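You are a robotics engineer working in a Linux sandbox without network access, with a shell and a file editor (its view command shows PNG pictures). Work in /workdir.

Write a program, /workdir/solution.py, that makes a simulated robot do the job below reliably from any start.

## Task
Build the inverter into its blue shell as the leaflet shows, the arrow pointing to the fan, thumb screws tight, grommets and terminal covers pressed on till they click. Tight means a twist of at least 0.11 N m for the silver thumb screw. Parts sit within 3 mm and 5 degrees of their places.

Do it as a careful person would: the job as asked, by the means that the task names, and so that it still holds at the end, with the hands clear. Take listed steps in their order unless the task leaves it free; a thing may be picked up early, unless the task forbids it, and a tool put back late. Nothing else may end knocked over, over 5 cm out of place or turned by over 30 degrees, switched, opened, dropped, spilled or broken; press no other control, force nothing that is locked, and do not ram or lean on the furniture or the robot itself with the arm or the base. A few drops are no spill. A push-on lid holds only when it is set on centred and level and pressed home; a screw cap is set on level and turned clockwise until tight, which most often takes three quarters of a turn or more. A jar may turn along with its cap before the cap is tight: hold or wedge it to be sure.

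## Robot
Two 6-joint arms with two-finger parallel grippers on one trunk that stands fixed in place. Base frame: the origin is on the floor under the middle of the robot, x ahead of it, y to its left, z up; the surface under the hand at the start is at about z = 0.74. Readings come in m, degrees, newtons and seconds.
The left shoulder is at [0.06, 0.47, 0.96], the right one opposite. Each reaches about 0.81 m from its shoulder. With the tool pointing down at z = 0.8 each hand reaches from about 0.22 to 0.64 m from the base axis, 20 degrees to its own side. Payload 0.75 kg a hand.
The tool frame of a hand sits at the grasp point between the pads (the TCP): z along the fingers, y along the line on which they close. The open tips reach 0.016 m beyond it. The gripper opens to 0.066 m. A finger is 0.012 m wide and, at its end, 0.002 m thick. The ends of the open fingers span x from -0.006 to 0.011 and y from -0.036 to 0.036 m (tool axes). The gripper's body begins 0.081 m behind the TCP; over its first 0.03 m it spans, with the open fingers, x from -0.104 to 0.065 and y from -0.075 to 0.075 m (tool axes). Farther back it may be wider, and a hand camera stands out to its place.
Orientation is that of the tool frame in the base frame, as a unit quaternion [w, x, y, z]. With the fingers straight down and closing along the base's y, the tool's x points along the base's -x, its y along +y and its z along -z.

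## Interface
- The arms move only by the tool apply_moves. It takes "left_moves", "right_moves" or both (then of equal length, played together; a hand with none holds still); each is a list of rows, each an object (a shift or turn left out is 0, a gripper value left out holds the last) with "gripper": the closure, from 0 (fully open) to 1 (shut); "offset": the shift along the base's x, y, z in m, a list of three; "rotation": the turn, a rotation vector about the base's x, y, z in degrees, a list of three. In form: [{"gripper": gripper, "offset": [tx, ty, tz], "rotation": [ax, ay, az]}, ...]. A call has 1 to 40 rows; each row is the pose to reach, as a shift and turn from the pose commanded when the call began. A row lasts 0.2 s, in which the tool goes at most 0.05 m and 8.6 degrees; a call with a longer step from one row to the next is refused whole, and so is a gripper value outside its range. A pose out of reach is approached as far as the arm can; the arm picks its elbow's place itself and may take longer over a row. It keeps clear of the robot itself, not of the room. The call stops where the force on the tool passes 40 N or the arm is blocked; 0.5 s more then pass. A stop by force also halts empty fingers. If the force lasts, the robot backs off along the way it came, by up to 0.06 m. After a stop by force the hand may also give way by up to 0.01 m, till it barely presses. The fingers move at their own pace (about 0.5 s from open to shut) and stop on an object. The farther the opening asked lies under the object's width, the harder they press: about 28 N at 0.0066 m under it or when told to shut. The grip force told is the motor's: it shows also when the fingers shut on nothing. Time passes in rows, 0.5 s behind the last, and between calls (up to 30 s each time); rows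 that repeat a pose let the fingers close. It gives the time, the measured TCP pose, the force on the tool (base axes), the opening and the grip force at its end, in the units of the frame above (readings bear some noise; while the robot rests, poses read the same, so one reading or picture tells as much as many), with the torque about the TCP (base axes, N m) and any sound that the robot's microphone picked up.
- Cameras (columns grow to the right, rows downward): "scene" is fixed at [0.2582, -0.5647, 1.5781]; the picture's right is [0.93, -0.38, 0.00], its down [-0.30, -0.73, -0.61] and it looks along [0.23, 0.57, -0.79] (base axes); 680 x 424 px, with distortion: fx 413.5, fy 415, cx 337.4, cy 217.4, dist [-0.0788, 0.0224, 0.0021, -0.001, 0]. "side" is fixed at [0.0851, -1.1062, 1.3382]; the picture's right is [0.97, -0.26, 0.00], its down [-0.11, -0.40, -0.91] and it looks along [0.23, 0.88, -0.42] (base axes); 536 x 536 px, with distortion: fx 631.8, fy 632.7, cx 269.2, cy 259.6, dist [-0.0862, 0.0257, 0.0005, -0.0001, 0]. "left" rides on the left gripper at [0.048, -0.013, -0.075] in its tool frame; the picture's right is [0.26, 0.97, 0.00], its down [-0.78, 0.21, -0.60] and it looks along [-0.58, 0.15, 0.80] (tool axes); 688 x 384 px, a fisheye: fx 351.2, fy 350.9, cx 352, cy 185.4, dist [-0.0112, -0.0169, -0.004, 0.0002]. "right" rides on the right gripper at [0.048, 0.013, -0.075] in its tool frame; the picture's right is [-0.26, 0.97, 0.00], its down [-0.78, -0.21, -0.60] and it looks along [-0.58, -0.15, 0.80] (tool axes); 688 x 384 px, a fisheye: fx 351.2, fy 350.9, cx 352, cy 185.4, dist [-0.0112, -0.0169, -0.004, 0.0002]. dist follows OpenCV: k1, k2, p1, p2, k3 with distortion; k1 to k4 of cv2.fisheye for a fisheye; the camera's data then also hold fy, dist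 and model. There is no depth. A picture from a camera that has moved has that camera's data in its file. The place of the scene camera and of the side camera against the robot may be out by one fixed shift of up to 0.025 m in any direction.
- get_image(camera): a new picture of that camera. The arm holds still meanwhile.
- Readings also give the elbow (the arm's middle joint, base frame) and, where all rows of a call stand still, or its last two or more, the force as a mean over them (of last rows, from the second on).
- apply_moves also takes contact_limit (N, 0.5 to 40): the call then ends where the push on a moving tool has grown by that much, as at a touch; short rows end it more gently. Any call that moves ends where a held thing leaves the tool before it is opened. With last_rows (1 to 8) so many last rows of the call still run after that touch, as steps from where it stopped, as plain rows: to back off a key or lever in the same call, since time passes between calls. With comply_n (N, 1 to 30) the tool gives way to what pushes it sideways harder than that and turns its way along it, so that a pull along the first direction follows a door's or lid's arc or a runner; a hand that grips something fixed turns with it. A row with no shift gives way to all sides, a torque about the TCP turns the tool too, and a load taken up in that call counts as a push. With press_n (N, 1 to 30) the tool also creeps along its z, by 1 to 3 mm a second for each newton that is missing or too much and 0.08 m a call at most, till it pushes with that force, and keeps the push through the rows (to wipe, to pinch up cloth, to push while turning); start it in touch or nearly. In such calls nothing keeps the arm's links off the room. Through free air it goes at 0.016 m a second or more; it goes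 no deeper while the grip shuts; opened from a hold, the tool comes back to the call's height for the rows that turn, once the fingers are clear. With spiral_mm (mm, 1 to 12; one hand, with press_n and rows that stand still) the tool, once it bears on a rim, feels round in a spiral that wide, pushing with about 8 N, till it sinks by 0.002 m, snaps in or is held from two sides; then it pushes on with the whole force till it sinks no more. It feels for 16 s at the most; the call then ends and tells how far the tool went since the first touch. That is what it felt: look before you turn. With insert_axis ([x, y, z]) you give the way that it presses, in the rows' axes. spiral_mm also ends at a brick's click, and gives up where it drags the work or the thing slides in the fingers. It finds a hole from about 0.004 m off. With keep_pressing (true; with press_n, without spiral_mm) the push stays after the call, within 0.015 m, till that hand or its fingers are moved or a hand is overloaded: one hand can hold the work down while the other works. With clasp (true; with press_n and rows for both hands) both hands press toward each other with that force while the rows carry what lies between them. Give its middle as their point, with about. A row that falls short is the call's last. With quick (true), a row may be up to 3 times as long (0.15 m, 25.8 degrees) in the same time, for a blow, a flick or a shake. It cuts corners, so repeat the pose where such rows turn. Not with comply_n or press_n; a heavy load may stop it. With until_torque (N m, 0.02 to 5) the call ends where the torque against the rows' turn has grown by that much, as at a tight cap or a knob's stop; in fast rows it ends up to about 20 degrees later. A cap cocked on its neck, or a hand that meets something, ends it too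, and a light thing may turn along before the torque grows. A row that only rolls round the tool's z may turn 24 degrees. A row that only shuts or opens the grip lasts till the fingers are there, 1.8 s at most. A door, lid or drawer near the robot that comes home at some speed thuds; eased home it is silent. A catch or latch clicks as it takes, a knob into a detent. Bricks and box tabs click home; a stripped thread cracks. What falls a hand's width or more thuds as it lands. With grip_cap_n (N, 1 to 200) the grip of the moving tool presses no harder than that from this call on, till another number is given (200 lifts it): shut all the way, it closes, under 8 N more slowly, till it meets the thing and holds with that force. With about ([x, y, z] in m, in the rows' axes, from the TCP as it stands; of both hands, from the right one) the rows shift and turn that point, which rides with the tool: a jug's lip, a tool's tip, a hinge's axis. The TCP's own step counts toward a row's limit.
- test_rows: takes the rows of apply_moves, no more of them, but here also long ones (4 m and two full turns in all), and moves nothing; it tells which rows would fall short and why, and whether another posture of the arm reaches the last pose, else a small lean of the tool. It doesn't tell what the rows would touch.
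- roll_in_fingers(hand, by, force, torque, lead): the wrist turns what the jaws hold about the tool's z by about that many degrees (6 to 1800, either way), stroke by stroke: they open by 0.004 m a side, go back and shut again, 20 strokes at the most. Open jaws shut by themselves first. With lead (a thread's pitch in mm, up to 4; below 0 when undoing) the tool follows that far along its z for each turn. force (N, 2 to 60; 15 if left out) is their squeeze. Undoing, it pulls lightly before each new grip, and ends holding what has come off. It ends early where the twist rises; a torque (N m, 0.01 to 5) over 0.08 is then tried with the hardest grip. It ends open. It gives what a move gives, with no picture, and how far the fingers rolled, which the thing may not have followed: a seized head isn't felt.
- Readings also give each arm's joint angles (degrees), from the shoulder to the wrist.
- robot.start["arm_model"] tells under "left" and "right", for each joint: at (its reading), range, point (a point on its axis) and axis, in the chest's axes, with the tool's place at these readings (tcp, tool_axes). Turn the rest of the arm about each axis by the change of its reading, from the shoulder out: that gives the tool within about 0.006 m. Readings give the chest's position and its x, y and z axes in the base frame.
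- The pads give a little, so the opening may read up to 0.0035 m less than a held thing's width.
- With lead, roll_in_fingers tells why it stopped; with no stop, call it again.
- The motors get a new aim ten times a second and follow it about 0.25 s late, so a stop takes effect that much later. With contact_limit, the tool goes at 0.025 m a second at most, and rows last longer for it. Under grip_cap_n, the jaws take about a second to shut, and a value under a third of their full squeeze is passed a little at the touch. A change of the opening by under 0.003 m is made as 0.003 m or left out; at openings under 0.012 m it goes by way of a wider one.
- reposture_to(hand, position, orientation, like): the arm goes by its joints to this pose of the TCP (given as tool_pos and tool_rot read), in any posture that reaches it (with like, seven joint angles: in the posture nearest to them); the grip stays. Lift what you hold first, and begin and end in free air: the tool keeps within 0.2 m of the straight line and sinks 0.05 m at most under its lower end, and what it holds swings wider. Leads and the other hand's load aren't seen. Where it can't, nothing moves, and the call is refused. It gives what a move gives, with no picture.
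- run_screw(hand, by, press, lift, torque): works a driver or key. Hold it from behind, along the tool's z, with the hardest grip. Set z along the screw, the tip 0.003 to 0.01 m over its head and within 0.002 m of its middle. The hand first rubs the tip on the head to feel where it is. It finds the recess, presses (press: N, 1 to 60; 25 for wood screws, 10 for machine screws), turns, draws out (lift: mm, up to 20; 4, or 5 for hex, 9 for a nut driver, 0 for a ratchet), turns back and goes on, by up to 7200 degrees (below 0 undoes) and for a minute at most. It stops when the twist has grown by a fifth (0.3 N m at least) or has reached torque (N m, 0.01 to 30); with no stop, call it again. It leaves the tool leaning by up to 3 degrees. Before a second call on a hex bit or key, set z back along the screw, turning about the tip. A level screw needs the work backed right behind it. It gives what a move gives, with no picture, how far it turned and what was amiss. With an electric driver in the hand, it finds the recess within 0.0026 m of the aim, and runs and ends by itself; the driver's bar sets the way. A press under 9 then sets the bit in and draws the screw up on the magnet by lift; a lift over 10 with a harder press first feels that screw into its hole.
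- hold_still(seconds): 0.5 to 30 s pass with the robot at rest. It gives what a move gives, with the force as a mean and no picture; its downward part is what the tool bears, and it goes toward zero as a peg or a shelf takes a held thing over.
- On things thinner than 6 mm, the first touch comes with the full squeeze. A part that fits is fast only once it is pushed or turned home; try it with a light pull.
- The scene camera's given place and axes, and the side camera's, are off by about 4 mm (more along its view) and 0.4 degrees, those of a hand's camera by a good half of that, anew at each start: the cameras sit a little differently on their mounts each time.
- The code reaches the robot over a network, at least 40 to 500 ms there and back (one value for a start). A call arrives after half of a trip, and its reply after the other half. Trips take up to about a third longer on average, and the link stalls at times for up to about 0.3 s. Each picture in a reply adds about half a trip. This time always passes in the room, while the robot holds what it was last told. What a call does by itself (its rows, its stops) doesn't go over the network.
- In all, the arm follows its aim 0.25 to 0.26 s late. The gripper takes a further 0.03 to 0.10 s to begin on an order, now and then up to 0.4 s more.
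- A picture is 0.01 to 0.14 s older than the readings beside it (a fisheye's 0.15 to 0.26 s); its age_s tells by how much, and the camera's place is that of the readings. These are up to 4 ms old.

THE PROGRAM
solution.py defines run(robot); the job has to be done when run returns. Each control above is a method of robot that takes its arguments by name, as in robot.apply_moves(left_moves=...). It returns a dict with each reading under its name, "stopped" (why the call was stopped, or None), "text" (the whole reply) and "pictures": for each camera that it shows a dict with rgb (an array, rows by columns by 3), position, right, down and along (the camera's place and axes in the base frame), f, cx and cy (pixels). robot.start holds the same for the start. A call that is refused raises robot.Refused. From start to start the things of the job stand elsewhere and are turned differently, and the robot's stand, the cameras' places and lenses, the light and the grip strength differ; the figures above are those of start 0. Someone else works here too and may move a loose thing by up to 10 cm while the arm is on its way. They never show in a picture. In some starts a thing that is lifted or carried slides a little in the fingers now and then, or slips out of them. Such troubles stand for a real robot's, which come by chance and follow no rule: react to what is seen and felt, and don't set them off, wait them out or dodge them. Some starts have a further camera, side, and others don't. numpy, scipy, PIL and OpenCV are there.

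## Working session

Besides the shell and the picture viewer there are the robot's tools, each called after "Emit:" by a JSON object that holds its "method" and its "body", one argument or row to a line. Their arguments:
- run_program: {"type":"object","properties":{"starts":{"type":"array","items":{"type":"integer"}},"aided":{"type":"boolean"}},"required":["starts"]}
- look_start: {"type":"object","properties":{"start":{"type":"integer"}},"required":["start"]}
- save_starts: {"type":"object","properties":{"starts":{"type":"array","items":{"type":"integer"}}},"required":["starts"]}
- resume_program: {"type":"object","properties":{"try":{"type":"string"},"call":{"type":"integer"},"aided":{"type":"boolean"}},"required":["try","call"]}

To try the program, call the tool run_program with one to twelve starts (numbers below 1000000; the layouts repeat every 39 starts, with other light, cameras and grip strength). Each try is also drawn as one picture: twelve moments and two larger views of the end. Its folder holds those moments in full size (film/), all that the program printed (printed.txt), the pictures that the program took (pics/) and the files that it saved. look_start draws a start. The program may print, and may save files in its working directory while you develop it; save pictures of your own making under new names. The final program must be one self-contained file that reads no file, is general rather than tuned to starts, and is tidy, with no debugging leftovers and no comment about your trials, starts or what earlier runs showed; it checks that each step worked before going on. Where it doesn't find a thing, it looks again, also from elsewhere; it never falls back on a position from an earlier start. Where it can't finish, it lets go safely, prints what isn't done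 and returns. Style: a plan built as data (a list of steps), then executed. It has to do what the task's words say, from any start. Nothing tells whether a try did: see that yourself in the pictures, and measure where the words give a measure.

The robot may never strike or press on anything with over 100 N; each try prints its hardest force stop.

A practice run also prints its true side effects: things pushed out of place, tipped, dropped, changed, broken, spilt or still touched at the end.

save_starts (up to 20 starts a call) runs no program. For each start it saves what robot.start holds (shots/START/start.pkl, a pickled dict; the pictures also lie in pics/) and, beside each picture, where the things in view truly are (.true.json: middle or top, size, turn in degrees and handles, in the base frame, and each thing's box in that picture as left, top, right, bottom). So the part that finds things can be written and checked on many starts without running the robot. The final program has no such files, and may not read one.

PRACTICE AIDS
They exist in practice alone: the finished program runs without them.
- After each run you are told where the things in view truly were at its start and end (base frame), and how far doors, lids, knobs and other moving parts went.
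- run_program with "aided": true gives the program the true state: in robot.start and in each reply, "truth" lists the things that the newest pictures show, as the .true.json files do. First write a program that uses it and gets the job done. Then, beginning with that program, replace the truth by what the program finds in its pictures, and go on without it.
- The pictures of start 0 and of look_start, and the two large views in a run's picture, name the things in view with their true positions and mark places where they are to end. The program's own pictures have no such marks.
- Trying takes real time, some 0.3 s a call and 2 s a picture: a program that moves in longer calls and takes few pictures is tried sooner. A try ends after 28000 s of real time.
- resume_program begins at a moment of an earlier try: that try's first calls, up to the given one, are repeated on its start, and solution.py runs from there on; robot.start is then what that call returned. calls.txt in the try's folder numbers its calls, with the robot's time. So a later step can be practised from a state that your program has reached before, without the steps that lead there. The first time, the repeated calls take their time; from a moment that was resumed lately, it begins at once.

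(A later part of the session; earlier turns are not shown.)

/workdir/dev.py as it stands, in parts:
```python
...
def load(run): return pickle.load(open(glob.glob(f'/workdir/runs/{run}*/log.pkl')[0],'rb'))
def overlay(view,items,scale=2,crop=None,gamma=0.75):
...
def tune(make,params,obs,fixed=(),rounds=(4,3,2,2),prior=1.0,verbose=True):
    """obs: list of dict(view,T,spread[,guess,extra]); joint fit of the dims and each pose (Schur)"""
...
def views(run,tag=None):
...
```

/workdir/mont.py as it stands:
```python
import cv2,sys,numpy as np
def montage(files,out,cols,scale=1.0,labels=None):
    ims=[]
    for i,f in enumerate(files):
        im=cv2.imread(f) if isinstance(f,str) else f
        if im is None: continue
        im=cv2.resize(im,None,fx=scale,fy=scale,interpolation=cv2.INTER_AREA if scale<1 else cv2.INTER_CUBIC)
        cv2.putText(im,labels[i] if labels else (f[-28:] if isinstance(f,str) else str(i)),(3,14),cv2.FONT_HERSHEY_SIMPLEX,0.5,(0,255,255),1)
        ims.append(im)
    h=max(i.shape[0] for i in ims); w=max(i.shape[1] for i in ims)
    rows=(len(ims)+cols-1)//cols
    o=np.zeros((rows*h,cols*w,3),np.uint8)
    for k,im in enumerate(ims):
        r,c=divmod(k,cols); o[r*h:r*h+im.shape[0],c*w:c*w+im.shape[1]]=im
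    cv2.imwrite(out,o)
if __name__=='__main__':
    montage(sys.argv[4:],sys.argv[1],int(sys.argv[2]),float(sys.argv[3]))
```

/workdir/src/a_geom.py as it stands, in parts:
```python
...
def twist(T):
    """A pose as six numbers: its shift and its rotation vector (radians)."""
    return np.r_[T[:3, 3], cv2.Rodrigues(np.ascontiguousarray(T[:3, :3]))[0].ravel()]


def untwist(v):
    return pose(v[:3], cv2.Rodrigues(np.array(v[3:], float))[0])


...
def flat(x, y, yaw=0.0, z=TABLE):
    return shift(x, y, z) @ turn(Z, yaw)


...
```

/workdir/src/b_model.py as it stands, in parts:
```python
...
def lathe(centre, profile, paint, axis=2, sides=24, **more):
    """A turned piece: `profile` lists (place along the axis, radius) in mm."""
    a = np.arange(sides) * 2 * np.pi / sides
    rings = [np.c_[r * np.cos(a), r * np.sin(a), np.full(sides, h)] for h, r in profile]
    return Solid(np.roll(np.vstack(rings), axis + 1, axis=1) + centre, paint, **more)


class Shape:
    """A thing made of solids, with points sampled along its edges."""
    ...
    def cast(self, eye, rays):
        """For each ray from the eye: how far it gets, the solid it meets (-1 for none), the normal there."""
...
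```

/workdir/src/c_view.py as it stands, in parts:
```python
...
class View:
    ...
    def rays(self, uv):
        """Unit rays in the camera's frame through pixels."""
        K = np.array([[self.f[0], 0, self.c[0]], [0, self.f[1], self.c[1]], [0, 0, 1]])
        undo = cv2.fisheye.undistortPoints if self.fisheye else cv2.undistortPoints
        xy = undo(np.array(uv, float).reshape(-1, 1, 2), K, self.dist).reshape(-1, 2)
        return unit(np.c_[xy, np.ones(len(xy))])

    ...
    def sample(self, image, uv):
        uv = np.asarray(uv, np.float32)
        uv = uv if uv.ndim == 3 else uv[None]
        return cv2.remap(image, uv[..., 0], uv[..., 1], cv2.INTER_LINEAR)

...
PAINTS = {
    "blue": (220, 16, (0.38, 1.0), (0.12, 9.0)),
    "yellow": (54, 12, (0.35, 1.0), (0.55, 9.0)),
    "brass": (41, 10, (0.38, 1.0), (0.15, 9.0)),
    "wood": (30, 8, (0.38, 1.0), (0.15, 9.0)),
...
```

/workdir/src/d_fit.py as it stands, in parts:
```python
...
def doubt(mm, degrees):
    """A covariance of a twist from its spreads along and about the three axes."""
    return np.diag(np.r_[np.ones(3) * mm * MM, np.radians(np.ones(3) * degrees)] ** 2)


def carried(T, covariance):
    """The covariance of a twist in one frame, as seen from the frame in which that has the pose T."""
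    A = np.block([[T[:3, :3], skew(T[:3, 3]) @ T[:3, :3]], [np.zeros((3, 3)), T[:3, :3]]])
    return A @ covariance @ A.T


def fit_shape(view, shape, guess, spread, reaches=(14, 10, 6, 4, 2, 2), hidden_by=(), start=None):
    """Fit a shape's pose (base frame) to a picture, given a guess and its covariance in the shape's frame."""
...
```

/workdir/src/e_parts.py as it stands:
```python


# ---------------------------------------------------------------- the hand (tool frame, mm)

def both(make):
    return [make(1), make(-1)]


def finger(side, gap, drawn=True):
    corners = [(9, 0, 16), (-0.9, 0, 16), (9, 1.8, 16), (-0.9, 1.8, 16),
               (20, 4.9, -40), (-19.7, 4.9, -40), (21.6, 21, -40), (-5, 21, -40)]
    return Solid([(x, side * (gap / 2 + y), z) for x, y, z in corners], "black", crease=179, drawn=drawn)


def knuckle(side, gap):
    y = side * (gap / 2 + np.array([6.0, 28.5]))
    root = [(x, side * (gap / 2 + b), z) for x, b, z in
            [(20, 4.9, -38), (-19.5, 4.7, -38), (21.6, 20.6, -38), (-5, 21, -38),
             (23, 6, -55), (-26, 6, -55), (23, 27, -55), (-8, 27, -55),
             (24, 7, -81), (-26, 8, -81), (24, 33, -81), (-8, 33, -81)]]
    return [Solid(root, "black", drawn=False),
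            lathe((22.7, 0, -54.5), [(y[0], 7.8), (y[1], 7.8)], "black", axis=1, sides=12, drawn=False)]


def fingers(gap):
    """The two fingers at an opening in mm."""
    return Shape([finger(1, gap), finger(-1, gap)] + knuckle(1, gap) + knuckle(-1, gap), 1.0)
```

View /workdir/v/a.png

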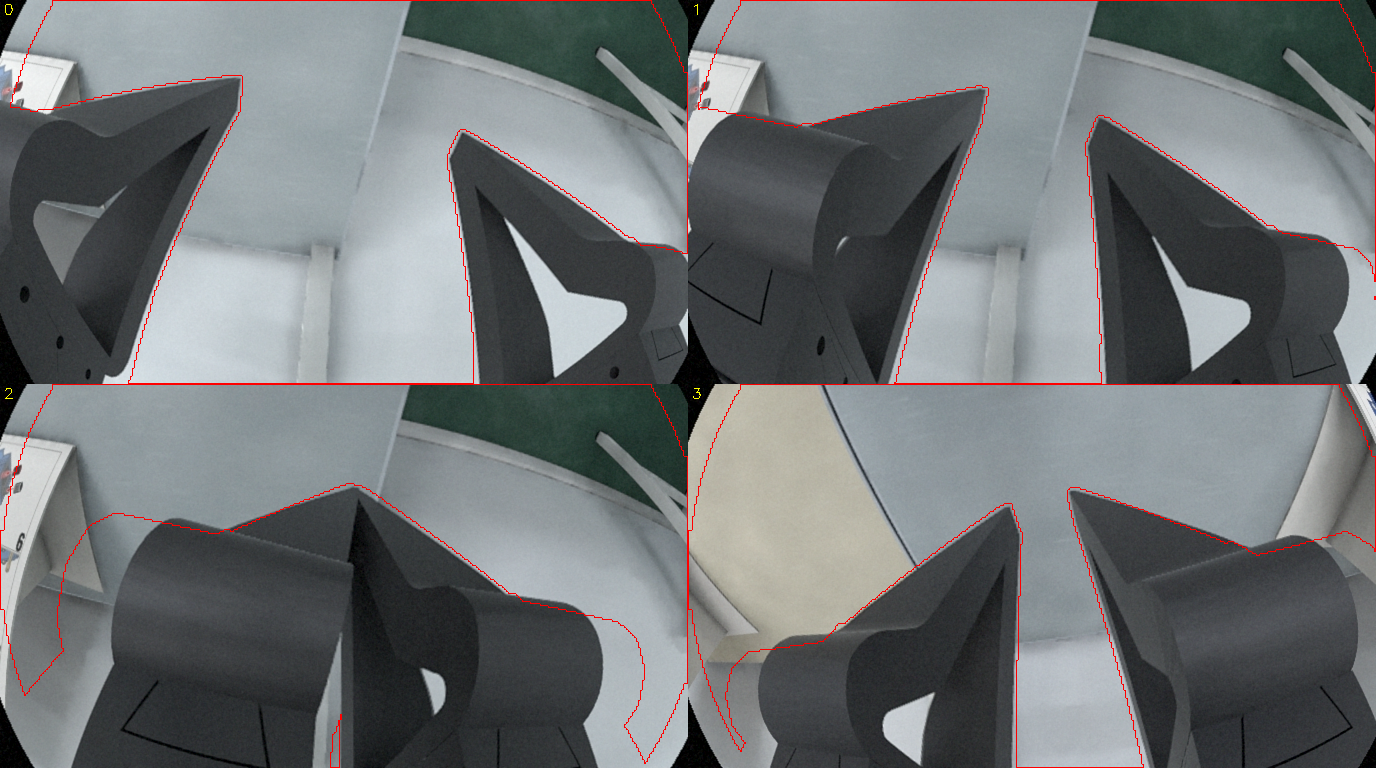

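```bash
cd /workdir; sed -i 's/np.array(\[6.0, 28.5\])/np.array([6.0, 25.0])/; s/lathe((22.7, 0, -54.5), \[(y\[0\], 7.8), (y\[1\], 7.8)\]/lathe((23, 0, -54), [(y[0], 8.5), (y[1], 9.8)]/' src/e_parts.py
cat > t2.py <<'E'
from dev import *
Q=list(itertools.product((1,-1),repeat=2))
def make(L,fl,wi,wy,wz,fx,fy,fz,li,lz,rx,rt,rz,px,py,pz,pr,ph,hx,hy,hr,lx0,lx1,ly0,ly1,so,si0,si1,sy,wo):
    s=[box((-L,L),(-wy,wy),(0,fl),'blue'),box((lx0,lx1),(ly0,ly1),(fz,fz+.1),'yellow')]
    for a in (1,-1):
        s+=[box((-L,L),(a*wi,a*wy),(0,wz),'blue'),box((-fx,fx),(a*wy,a*fy),(fz-2,fz),'blue'),box((-fx,fx),(a*(fy-2),a*fy),(0,fz),'blue'),
            box((-L,L),(a*wy,a*wo),(12,wz-2.5),'blue',drawn=False),
            box((-rx,rx),(a*li,a*wi),(0,lz),'blue'),box((a*rx,a*(rx+rt)),(-wi,wi),(0,rz),'blue')]
    for a,b in Q:
        s+=[lathe((a*px,b*py,0),[(fl,pr),(pz,pr)],'brass',sides=12),lathe((a*px,b*py,0),[(pz,ph),(pz+.1,ph)],'black',sides=12),
            lathe((a*hx,b*hy,0),[(fz,hr),(fz+.1,hr)],'black',sides=12),
            box((a*so,a*L),(b*sy,b*wi),(0,wz),'blue'),box((a*si0,a*si1),(b*sy,b*wi),(0,wz),'blue')]
    return Shape(s,2.0)
P=dict(L=118,fl=2,wi=43,wy=45,wz=30,fx=95,fy=72,fz=8.7,li=35,lz=6,rx=85,rt=2,rz=10,px=101.5,py=37.5,pz=59,pr=4,ph=1.7,hx=70,hy=61.5,hr=3.2,lx0=-48.3,lx1=9.3,ly0=-68.6,ly1=-52.2,so=116,si0=108,si1=110,sy=40,wo=46)
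if __name__=='__main__':
    sh=make(**P); obs=[]; t=time.time()
    for run,S in (('007_start8',flat(.46,.02,-90)),('007_start15',flat(.446,.021,-25)),('007_start22',flat(.485,.052,-133))):
        for v in views(run,['shell']):
            sp=carried(inv(S)@v.tool,doubt(5,3))
            f=fit_shape(v,sh,S,sp,(40,30,20,14,10,6,4,2,2))
            obs.append(dict(view=v,T=f.T,guess=S,spread=sp,cover=f.cover,seen=f.seen,run=run))
    print(time.time()-t,len(sh.samples),len(sh.planes)); print(np.array([o['cover'] for o in obs]))
    pickle.dump(obs,open('obs_shell.pkl','wb'))
    montage([overlay(o['view'],[(sh,o['T'])],1.4) for o in obs[:4]],'v/a.png',2)
E
time python3 t2.py
```

```text
49.358481645584106 6992 300
[0.93 0.58 0.49 0.68 0.61 0.75 0.65 0.94 0.51 0.59 0.71 0.61 0.59 0.93 0.78 0.69 0.6  0.96 0.63 0.56 0.51 0.73 0.69 0.45 0.72 0.66 0.4  0.57 0.79 0.6  0.64 0.68 0.71 0.6  0.48 0.65 0.51 0.62 0.59
 0.99 0.68 0.45 0.65 0.56 0.71 0.66 0.78 0.44 0.75 0.6  0.68 1.   0.78 0.92 0.56 0.76 0.59 0.71 0.51 0.63 0.61 0.74 0.45 0.61 0.77 0.6  0.62 0.54 0.69 0.67 0.78 0.69 0.73 0.7  0.47 0.81 0.73 0.71
 0.52 0.6  0.7  0.77 0.61 0.55 0.66 0.71 0.74 0.63 0.48 0.51 0.56 0.57 0.81 0.37 0.72 0.56 0.68 0.63 0.79 0.7  0.57 0.56 0.5  0.73 0.63 0.55 0.78 0.73 0.96 0.9  0.56 0.77 0.69 0.65 0.6  0.6  0.77
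 0.7  0.6  0.89 0.64 0.91 0.84 0.67 0.53 0.62 0.64 0.65 0.86 0.71 0.78 0.6  0.73 0.78 0.65 0.63 0.65 0.71 0.71 0.87 0.62 0.61 0.77 0.72 0.67 0.76 0.62 0.74 0.63 0.83 0.66 0.62 0.66 0.67 0.76 0.74
 0.79 0.65 0.58 0.91 0.62 0.72 0.55 0.6  0.67 0.6  0.92 0.71 0.79 0.69 0.68 0.66 0.62 0.7  0.54 0.69 0.63 0.6  0.69 0.7  0.64 0.64 0.73 0.62 0.76 0.61 0.52 0.68 0.67 0.6  0.57 0.73 0.63 0.69 0.52
 0.61 0.72 0.83 0.63 0.61 0.64 0.61 0.69 0.64 0.62 0.75 0.66 0.62 0.72 0.61 0.66 0.68 0.64 0.65 0.67 0.78]
real	0m51.500s
user	1m37.928s
sys	0m2.534s
```

View /workdir/v/a.png

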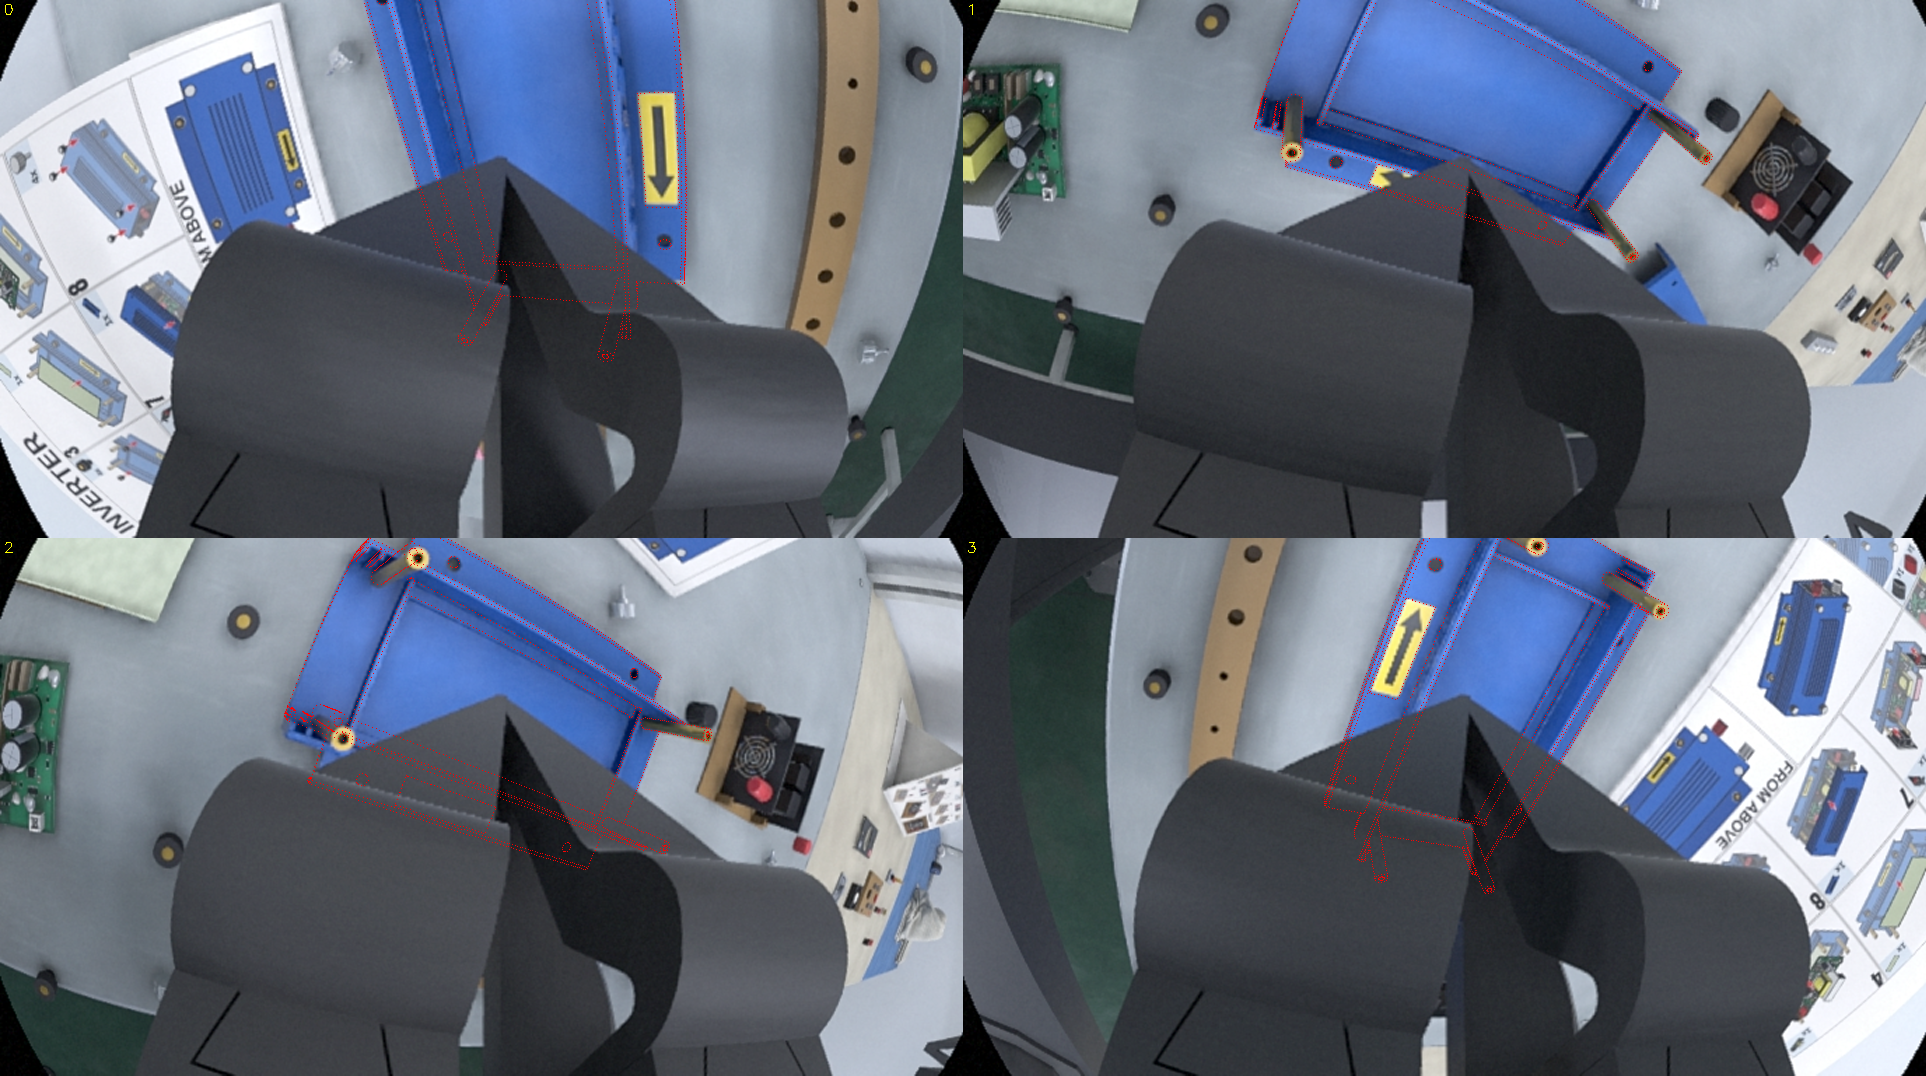

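```bash
cd /workdir; sed -i '1s/^/import os; os.environ["OMP_NUM_THREADS"]=os.environ["OPENBLAS_NUM_THREADS"]="1"\n/' dev.py
cat > t3.py <<'E'
from t2 import *
obs=pickle.load(open('obs_shell.pkl','rb'))
C=pickle.load(open('c0.pkl','rb')); S=flat(0.477,0.053,-45)
V=views('005')
near=[dict(view=V[i],T=V[i].T@inv(C[i])@S,guess=S,spread=doubt(10,5)) for i in C]
good=[o for o in obs if o['cover']>0.6 and o['seen']>200][::2]+near
print(len(good))
P=tune(make,P,good,fixed=('L','fy','wo','pz'),rounds=(3,2,2,2,2,2))
pickle.dump(P,open('Pshell.pkl','wb'))
sh=make(**P)
montage([overlay(near[3]['view'],[(sh,near[3]['T'])],3.5,(250,30,510,200)),overlay(near[0]['view'],[(sh,near[0]['T'])],3.5,(230,0,490,170))],'v/a.png',2)
# paint stats
import collections; st=collections.defaultdict(list)
for o in good:
    v=o['view']; uv=np.random.rand(3000,2)*(v.size-1); uv=uv[v.sample(v.clear,uv)[0]>0]; sa=inv(v.T)@o['T']
    k=[sh.cast(inv(sa)[:3,3],v.rays(uv+d)@sa[:3,:3]) for d in ((0,0),(2,0),(-2,0),(0,2),(0,-2))]
    ok=np.all([x[1]==k[0][1] for x in k],0)&(k[0][1]>=0)
    hsv=cv2.cvtColor(v.sample(v.colour,uv),cv2.COLOR_RGB2HSV)[0]
    for p,n,c in zip(sh.paints[k[0][1][ok]],k[0][2][ok],hsv[ok]): st[p,n[2]>.9].append(c)
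for k,c in st.items(): print(k,len(c),np.percentile(c,[3,20,50,80,97],axis=0).T.round(2).tolist())
E
time python3 t3.py
```

```text
89
cover [0.57 0.66 0.73 0.92] fl=2.06, wi=42.90, wy=46.04, wz=29.60, fx=95.01, fz=8.55, li=36.24, lz=4.87, rx=84.94, rt=2.76, rz=10.14, px=101.03, py=37.50, pr=4.27, ph=2.04, hx=70.02, hy=60.97, hr=3.97, lx0=-48.14, lx1=8.26, ly0=-68.09, ly1=-51.76, so=115.50, si0=107.72, si1=110.33, sy=39.85
(np.str_('blue'), np.True_) 11909 [[220.51, 221.17, 221.78, 222.5, 223.57], [0.61, 0.64, 0.67, 0.7, 0.73], [0.65, 0.85, 0.99, 1.11, 1.24]]
(np.str_('blue'), np.False_) 7239 [[220.23, 220.87, 221.53, 222.38, 223.8], [0.62, 0.67, 0.7, 0.81, 0.89], [0.45, 0.65, 0.86, 1.03, 1.19]]
(np.str_('yellow'), np.True_) 871 [[28.84, 44.96, 46.41, 49.03, 284.2], [0.04, 0.36, 0.61, 0.69, 0.75], [0.3, 0.58, 1.32, 1.58, 1.77]]
(np.str_('brass'), np.False_) 426 [[28.37, 38.95, 41.73, 52.17, 243.53], [0.06, 0.21, 0.41, 0.55, 0.66], [0.22, 0.34, 0.45, 0.62, 0.88]]
(np.str_('black'), np.True_) 47 [[27.58, 220.0, 225.22, 234.13, 282.92], [0.01, 0.08, 0.26, 0.87, 0.96], [0.12, 0.18, 0.3, 0.36, 0.44]]
(np.str_('brass'), np.True_) 22 [[36.8, 38.23, 39.35, 40.22, 46.34], [0.47, 0.55, 0.59, 0.6, 0.62], [0.9, 1.03, 1.15, 1.32, 1.62]]
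real	0m29.258s
user	0m28.757s
sys	0m0.488s
```

View /workdir/v/a.png

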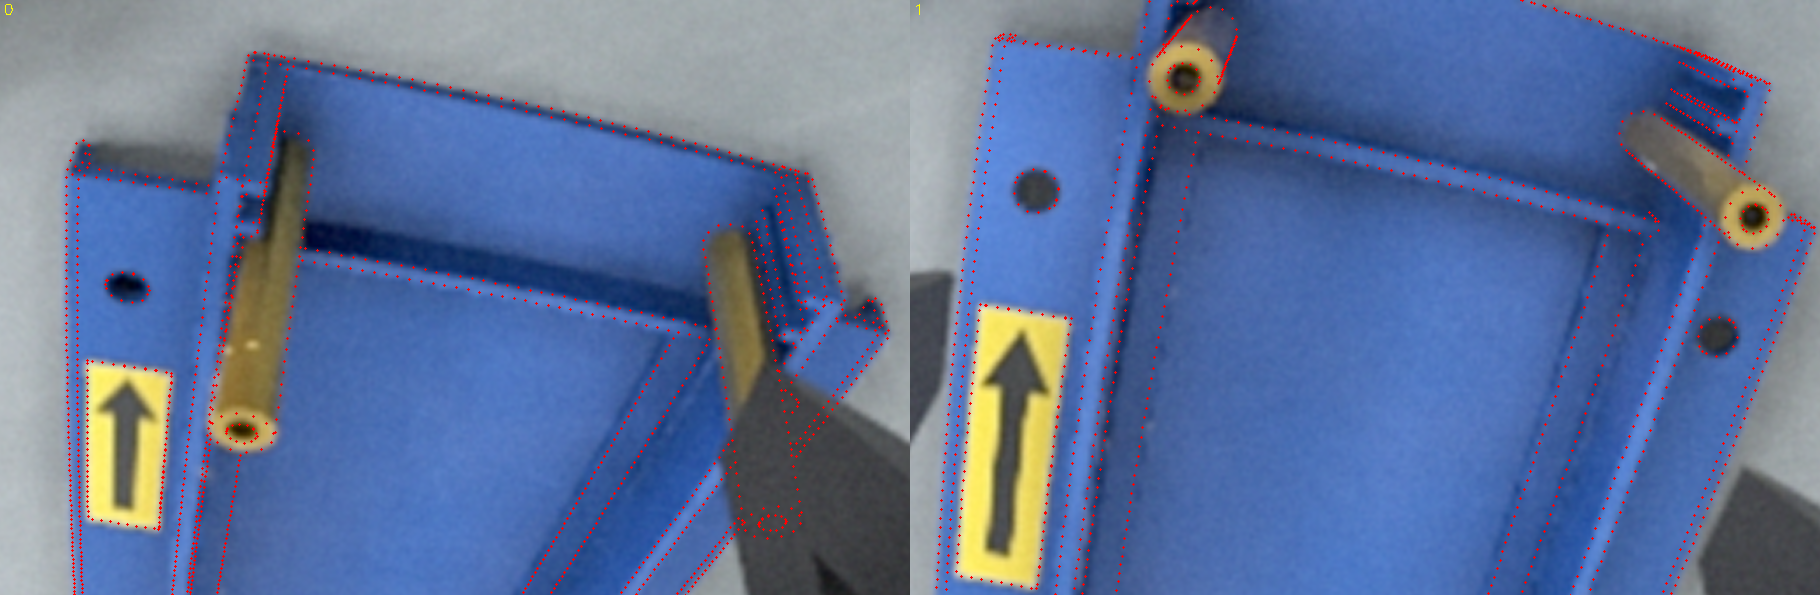

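```bash
cd /workdir; sed -i 's/"brass": (41, 10, (0.38, 1.0), (0.15, 9.0))/"brass": (42, 12, (0.2, 1.0), (0.15, 9.0))/; s/"blue": (220, 16, (0.38, 1.0)/"blue": (221, 12, (0.42, 1.0)/; s/"yellow": (54, 12,/"yellow": (52, 13,/' src/c_view.py
cat > t3.py <<'E'
from t2 import *
obs=pickle.load(open('obs_shell.pkl','rb')); P=pickle.load(open('Pshell.pkl','rb')); sh=make(**P)
import collections; G=collections.defaultdict(list)
for o in obs: G[o['run'],o['view'].hand].append(o)
out={}
for k,os_ in G.items():
    S=os_[0]['guess']
    def err(o): v=o['view']; return twist(inv(v.tool)@S@inv(o['T'])@v.tool)
    med=np.median([err(o) for o in os_],0); rows=[]
    for o in os_:
        v=o['view']; f=fit_shape(v,sh,S,o['spread'],(6,4,2,2,2),start=o['T']); 
        f2=fit_shape(v,sh,S,o['spread'],(24,14,10,6,4,2,2,2),start=v.tool@inv(untwist(med))@inv(v.tool)@S)
        if f2.cover>f.cover: f=f2
        o['T']=f.T; o['cover']=f.cover
        cov=carried(inv(v.tool)@f.T,f.spread)
        rows.append(dict(q=v.q,tool=v.tool,e=err(o),cov=cov,cover=f.cover,seen=f.seen))
    out[k]=rows
    e=np.array([r['e'] for r in rows])*np.r_[[1000]*3,[57.3]*3]; w=np.array([np.r_[r['tool'][:3,:3]@r['e'][:3],r['tool'][:3,:3]@r['e'][3:]] for r in rows])*np.r_[[1000]*3,[57.3]*3]
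    print(k,'cover',np.percentile([r['cover'] for r in rows],[0,10,50]),'\n tool mean',e.mean(0),'sd',e.std(0),'\n base mean',w.mean(0),'sd',w.std(0),'\n meas sd',np.median([np.sqrt(np.diag(r['cov'])) for r in rows],0)*np.r_[[1000]*3,[57.3]*3])
pickle.dump(out,open('err.pkl','wb')); pickle.dump(obs,open('obs_shell.pkl','wb'))
E
time python3 t3.py
```

```text
('007_start8', 'left') cover [0.37 0.57 0.75] 
 tool mean [-0.04  0.99  0.6   0.04  0.6  -3.61] sd [5.66 5.77 3.89 2.49 2.61 1.07] 
 base mean [ 3.39  6.59 -0.46 -1.56  3.69  2.99] sd [2.8  2.82 3.3  0.92 0.62 1.14] 
 meas sd [0.53 0.54 0.34 0.17 0.18 0.08]
('007_start8', 'right') cover [0.5  0.6  0.76] 
 tool mean [-0.1   0.77 -1.99 -0.22  0.13 -1.26] sd [1.61 1.56 1.26 1.19 1.08 0.54] 
 base mean [-0.48 -1.2   1.53  1.    0.29  1.29] sd [1.88 1.06 1.58 0.74 0.9  0.64] 
 meas sd [0.6  0.54 0.38 0.17 0.21 0.09]
('007_start15', 'left') cover [0.43 0.61 0.73] 
 tool mean [-1.05  0.9  -0.72 -0.16  0.01  2.24] sd [2.94 2.65 2.06 0.78 0.87 0.64] 
 base mean [ 2.63  0.59  1.5   1.19 -0.28 -2.11] sd [1.93 1.58 2.57 0.36 0.45 0.72] 
 meas sd [0.62 0.59 0.34 0.17 0.21 0.08]
('007_start15', 'right') cover [0.63 0.7  0.77] 
 tool mean [-0.43  0.95  0.34 -0.01 -0.42  0.71] sd [1.75 2.13 1.25 0.83 0.73 0.35] 
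 base mean [-1.07  2.12 -0.29  0.41 -0.73 -0.8 ] sd [1.07 1.48 1.13 0.6  0.33 0.46] 
 meas sd [0.51 0.45 0.28 0.16 0.17 0.08]
('007_start22', 'left') cover [0.62 0.67 0.76] 
 tool mean [-0.49  0.42  2.43 -0.7   0.05 -2.15] sd [2.98 4.1  3.19 1.58 2.09 0.96] 
 base mean [-0.26 -4.52 -1.98  0.63 -1.62  2.15] sd [1.82 2.18 3.11 1.65 1.27 0.98] 
 meas sd [0.62 0.57 0.37 0.18 0.21 0.08]
('007_start22', 'right') cover [0.61 0.66 0.74] 
 tool mean [-0.22 -0.26  1.9   0.18  0.26 -2.51] sd [2.3  2.1  1.14 0.81 1.04 0.71] 
 base mean [ 0.87 -1.74 -2.23 -1.87 -0.83  1.88] sd [1.54 1.45 1.22 0.58 0.54 0.59] 
 meas sd [0.57 0.54 0.33 0.16 0.18 0.09]
real	1m16.300s
user	1m4.313s
sys	0m11.876s
```

```bash
cd /workdir; ls; wc -l src/*.py *.py
```

```text
Pshell.pkl
__pycache__
c0.pkl
dev.py
err.pkl
kin0.py
mont.py
obs_shell.pkl
pics
runs
shots
solution.py
src
start0
t1.py
t2.py
t3.py
tab.py
v
   88 src/a_geom.py
   79 src/b_model.py
   93 src/c_view.py
  103 src/d_fit.py
   27 src/e_parts.py
   92 dev.py
   64 kin0.py
   17 mont.py
   32 solution.py
    6 t1.py
   24 t2.py
   20 t3.py
   17 tab.py
  662 total
```

```bash
cd /workdir; cat src/a_geom.py src/b_model.py src/c_view.py
```

```text
import itertools
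from collections import namedtuple
from functools import cached_property

import cv2
import numpy as np
from scipy.spatial import ConvexHull
from scipy.spatial.transform import Rotation

MM = 0.001
TABLE = 0.74
X, Y, Z = np.eye(3)


# ---------------------------------------------------------------- poses (4 x 4 matrices)

def pose(p=(0, 0, 0), R=None):
    T = np.eye(4)
    T[:3, 3] = p
    if R is not None:
        T[:3, :3] = R
    return T


def shift(x=0.0, y=0.0, z=0.0):
    return pose((x, y, z))


def turn(axis, degrees):
    a = np.radians(degrees)
    K = skew(axis)
    return pose(R=np.eye(3) + np.sin(a) * K + (1 - np.cos(a)) * K @ K)


def skew(v):
    return np.array([[0, -v[2], v[1]], [v[2], 0, -v[0]], [-v[1], v[0], 0]], float)


def inv(T):
    return pose(-T[:3, :3].T @ T[:3, 3], T[:3, :3].T)


def apply(T, points):
    return np.asarray(points, float) @ T[:3, :3].T + T[:3, 3]


def twist(T):
    """A pose as six numbers: its shift and its rotation vector (radians)."""
    return np.r_[T[:3, 3], cv2.Rodrigues(np.ascontiguousarray(T[:3, :3]))[0].ravel()]


def untwist(v):
    return pose(v[:3], cv2.Rodrigues(np.array(v[3:], float))[0])


def unit(v):
    return v / (np.linalg.norm(v, axis=-1, keepdims=True) + 1e-12)


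def norm(v):
    return float(np.linalg.norm(v))


def angle_between(a, b):
    return float(np.degrees(np.arccos(np.clip(unit(a) @ unit(b), -1, 1))))


def gap_between(A, B):
    """How far apart two poses are, in metres and degrees."""
    v = twist(inv(A) @ B)
    return norm(v[:3]), np.degrees(norm(v[3:]))


def heading(v):
    return float(np.degrees(np.arctan2(v[1], v[0])))


def wrap(degrees):
    return (degrees + 180.0) % 360.0 - 180.0


def flat(x, y, yaw=0.0, z=TABLE):
    return shift(x, y, z) @ turn(Z, yaw)


def blend(A, B, t):
    """The pose a fraction t of the way from A to B."""
    return A @ untwist(t * twist(inv(A) @ B))


# ---------------------------------------------------------------- shapes of things

class Solid:
    """A convex piece of one paint. Edges flatter than `crease` show only in outline."""

    def __init__(self, corners, paint, crease=35, drawn=True):
        self.corners = np.array(corners, float) * MM
        self.paint, self.drawn = paint, drawn
        hull = ConvexHull(self.corners)
        eq = hull.equations
        self.planes = eq[np.unique(eq.round(6), axis=0, return_index=True)[1]]
        self.edges = []
        for i, (face, around) in enumerate(zip(hull.simplices, hull.neighbors)):
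            for k, j in enumerate(around):
                bend = eq[i, :3] @ eq[j, :3]
                if j > i and bend < 0.99999:
                    a, b = self.corners[np.delete(face, k)]
                    self.edges.append((a, b, eq[i, :3], eq[j, :3], bend < np.cos(np.radians(crease))))


def box(x, y, z, paint, **more):
    return Solid(list(itertools.product(x, y, z)), paint, **more)


def lathe(centre, profile, paint, axis=2, sides=24, **more):
    """A turned piece: `profile` lists (place along the axis, radius) in mm."""
    a = np.arange(sides) * 2 * np.pi / sides
    rings = [np.c_[r * np.cos(a), r * np.sin(a), np.full(sides, h)] for h, r in profile]
    return Solid(np.roll(np.vstack(rings), axis + 1, axis=1) + centre, paint, **more)


class Shape:
    """A thing made of solids, with points sampled along its edges."""

    def __init__(self, solids, spacing=2.0):
        self.solids, self.spacing = solids, spacing * MM
        self.planes = np.vstack([s.planes for s in solids])
        self.first = np.cumsum([0] + [len(s.planes) for s in solids[:-1]])
        self.paints = np.array([s.paint for s in solids] + [""])
        self.corners = np.vstack([s.corners for s in solids])

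    def depth(self, points):
        """Roughly the distance of each point from the shape; below zero inside it."""
        d = points @ self.planes[:, :3].T + self.planes[:, 3]
        return np.maximum.reduceat(d, self.first, axis=1).min(axis=1)

    def cast(self, eye, rays):
        """For each ray from the eye: how far it gets, the solid it meets (-1 for none), the normal there."""
        height = (self.planes[:, :3] @ eye + self.planes[:, 3]).astype(np.float32)
        slope = rays.astype(np.float32) @ self.planes[:, :3].T.astype(np.float32)
        slope[np.abs(slope) < 1e-9] = 1e-9
        t = -height / slope
        enter = np.maximum.reduceat(np.where(slope < 0, t, 0), self.first, axis=1)
        leave = np.minimum.reduceat(np.where(slope > 0, t, np.inf), self.first, axis=1)
        enter[enter >= leave] = np.inf
        far = enter.min(axis=1)
        face = np.abs(t - np.minimum(far, 9.0)[:, None]).argmin(axis=1)
        return far, np.where(np.isfinite(far), enter.argmin(axis=1), -1), self.planes[face, :3]

    @cached_property
    def samples(self):
        rows = []
        for k, solid in enumerate(self.solids):
            for a, b, n1, n2, sharp in solid.edges if solid.drawn else ():
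                count = max(1, round(norm(b - a) / self.spacing))
                for t in (np.arange(count) + 0.5) / count:
                    rows.append(np.r_[a + t * (b - a), unit(b - a), n1, n2, sharp, k])
        return np.array(rows)

    def outline(self, eye):
        """The edge samples that can be seen from the eye: their rows in `samples`."""
        s = self.samples
        rays = s[:, :3] - eye
        front1, front2 = (rays * s[:, 6:9]).sum(1) < 0, (rays * s[:, 9:12]).sum(1) < 0
        index = np.flatnonzero(np.where(s[:, 12] > 0, front1 | front2, front1 ^ front2))
        length = np.linalg.norm(rays[index], axis=1)
        return index[self.cast(eye, rays[index] / length[:, None])[0] > length - 0.3 * MM]


# ---------------------------------------------------------------- pictures

class View:
    """A picture with its lens; `T` is the camera's pose in the base frame."""

    def __init__(self, picture, T=None):
        self.rgb = picture["rgb"]
        self.f = np.array([picture["f"], picture.get("fy", picture["f"])])
        self.c = np.array([picture["cx"], picture["cy"]])
        self.dist = np.array(picture.get("dist", np.zeros(5)), float)
        self.fisheye = picture.get("model") == "fisheye"
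        self.size = np.array(self.rgb.shape[1::-1])
        axes = np.c_[picture["right"], picture["down"], picture["along"]]
        self.T = pose(picture["position"], Rotation.from_matrix(axes).as_matrix()) if T is None else T
        self.clear = np.ones(self.rgb.shape[:2], np.uint8)

    def pixels(self, P):
        """Where points given in the camera's frame fall in the picture."""
        k = self.dist
        if self.fisheye:
            r = np.hypot(P[..., 0], P[..., 1]) + 1e-12
            t = np.arctan2(r, P[..., 2])
            u = np.minimum(t, 1.25) ** 2
            bent = t * (1 + u * (k[0] + u * (k[1] + u * (k[2] + u * k[3]))))
            return P[..., :2] * (bent / r)[..., None] * self.f + self.c
        x, y = np.moveaxis(P[..., :2] / np.maximum(P[..., 2:], 1e-3), -1, 0)
        u = np.minimum(x * x + y * y, 1.5)
        g = 1 + u * (k[0] + u * (k[1] + u * k[4]))
        bent = np.stack([x * g + 2 * k[2] * x * y + k[3] * (u + 2 * x * x),
                         y * g + 2 * k[3] * x * y + k[2] * (u + 2 * y * y)], -1)
        return bent * self.f + self.c

    def rays(self, uv):
        """Unit rays in the camera's frame through pixels."""
        K = np.array([[self.f[0], 0, self.c[0]], [0, self.f[1], self.c[1]], [0, 0, 1]])
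        undo = cv2.fisheye.undistortPoints if self.fisheye else cv2.undistortPoints
        xy = undo(np.array(uv, float).reshape(-1, 1, 2), K, self.dist).reshape(-1, 2)
        return unit(np.c_[xy, np.ones(len(xy))])

    def project(self, points):
        return self.pixels(apply(inv(self.T), points))

    def on_level(self, uv, z):
        """Where the rays through pixels meet the level z."""
        rays = self.rays(uv) @ self.T[:3, :3].T
        return self.T[:3, 3] + rays * ((z - self.T[2, 3]) / np.minimum(rays[:, 2:], -1e-3))

    def sample(self, image, uv):
        uv = np.asarray(uv, np.float32)
        uv = uv if uv.ndim == 3 else uv[None]
        return cv2.remap(image, uv[..., 0], uv[..., 1], cv2.INTER_LINEAR)

    @cached_property
    def colour(self):
        """The picture, smoothed and scaled so that the grey bench is about (1, 1, 1)."""
        image = cv2.GaussianBlur(self.rgb.astype(np.float32), (0, 0), 0.7)
        some = image[::4, ::4].reshape(-1, 3)
        bright = some.mean(axis=1)
        grey = (np.ptp(some, axis=1) < 0.22 * bright) & (bright > 0.55 * np.percentile(bright, 85))
        return image / (np.median(some[grey], axis=0) if grey.sum() > 50 else np.float32(140))

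    def mask(self, paint, least=0.4):
        return ((likeness(paint, self.colour) > least) & (self.clear > 0)).astype(np.uint8)


# Each paint: its hue (degrees) and how far that may be off, its range of saturation, its range of brightness.
PAINTS = {
    "blue": (221, 12, (0.42, 1.0), (0.12, 9.0)),
    "yellow": (52, 13, (0.35, 1.0), (0.55, 9.0)),
    "brass": (42, 12, (0.2, 1.0), (0.15, 9.0)),
    "wood": (30, 8, (0.38, 1.0), (0.15, 9.0)),
    "red": (356, 12, (0.50, 1.0), (0.30, 9.0)),
    "pink": (342, 14, (0.17, 0.62), (0.65, 9.0)),
    "green": (140, 32, (0.28, 1.0), (0.10, 9.0)),
    "pale": (66, 26, (0.08, 0.30), (0.75, 9.0)),
    "silver": (0, 180, (0.0, 0.20), (0.55, 9.0)),
    "black": (0, 180, (0.0, 0.42), (0.0, 0.52)),
}


def likeness(paint, colour):
    """How well colours (last axis) suit a paint, from 0 to 1."""
    hue, spread, saturation, brightness = PAINTS[paint]
    h, s, v = np.moveaxis(cv2.cvtColor(np.ascontiguousarray(colour, np.float32), cv2.COLOR_RGB2HSV), -1, 0)

    def ramp(x):
        return np.clip(0.5 + x, 0, 1)

    return (ramp((1.5 * spread - np.abs(wrap(h - hue))) / spread)
            * ramp((s - saturation[0]) / (0.5 * saturation[0]) if saturation[0] else 1) * ramp((saturation[1] - s) / 0.15 if saturation[1] < 1 else 1)
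            * ramp((v - brightness[0]) / (0.5 * brightness[0]) if brightness[0] else 1) * ramp((brightness[1] - v) / 0.3))
```

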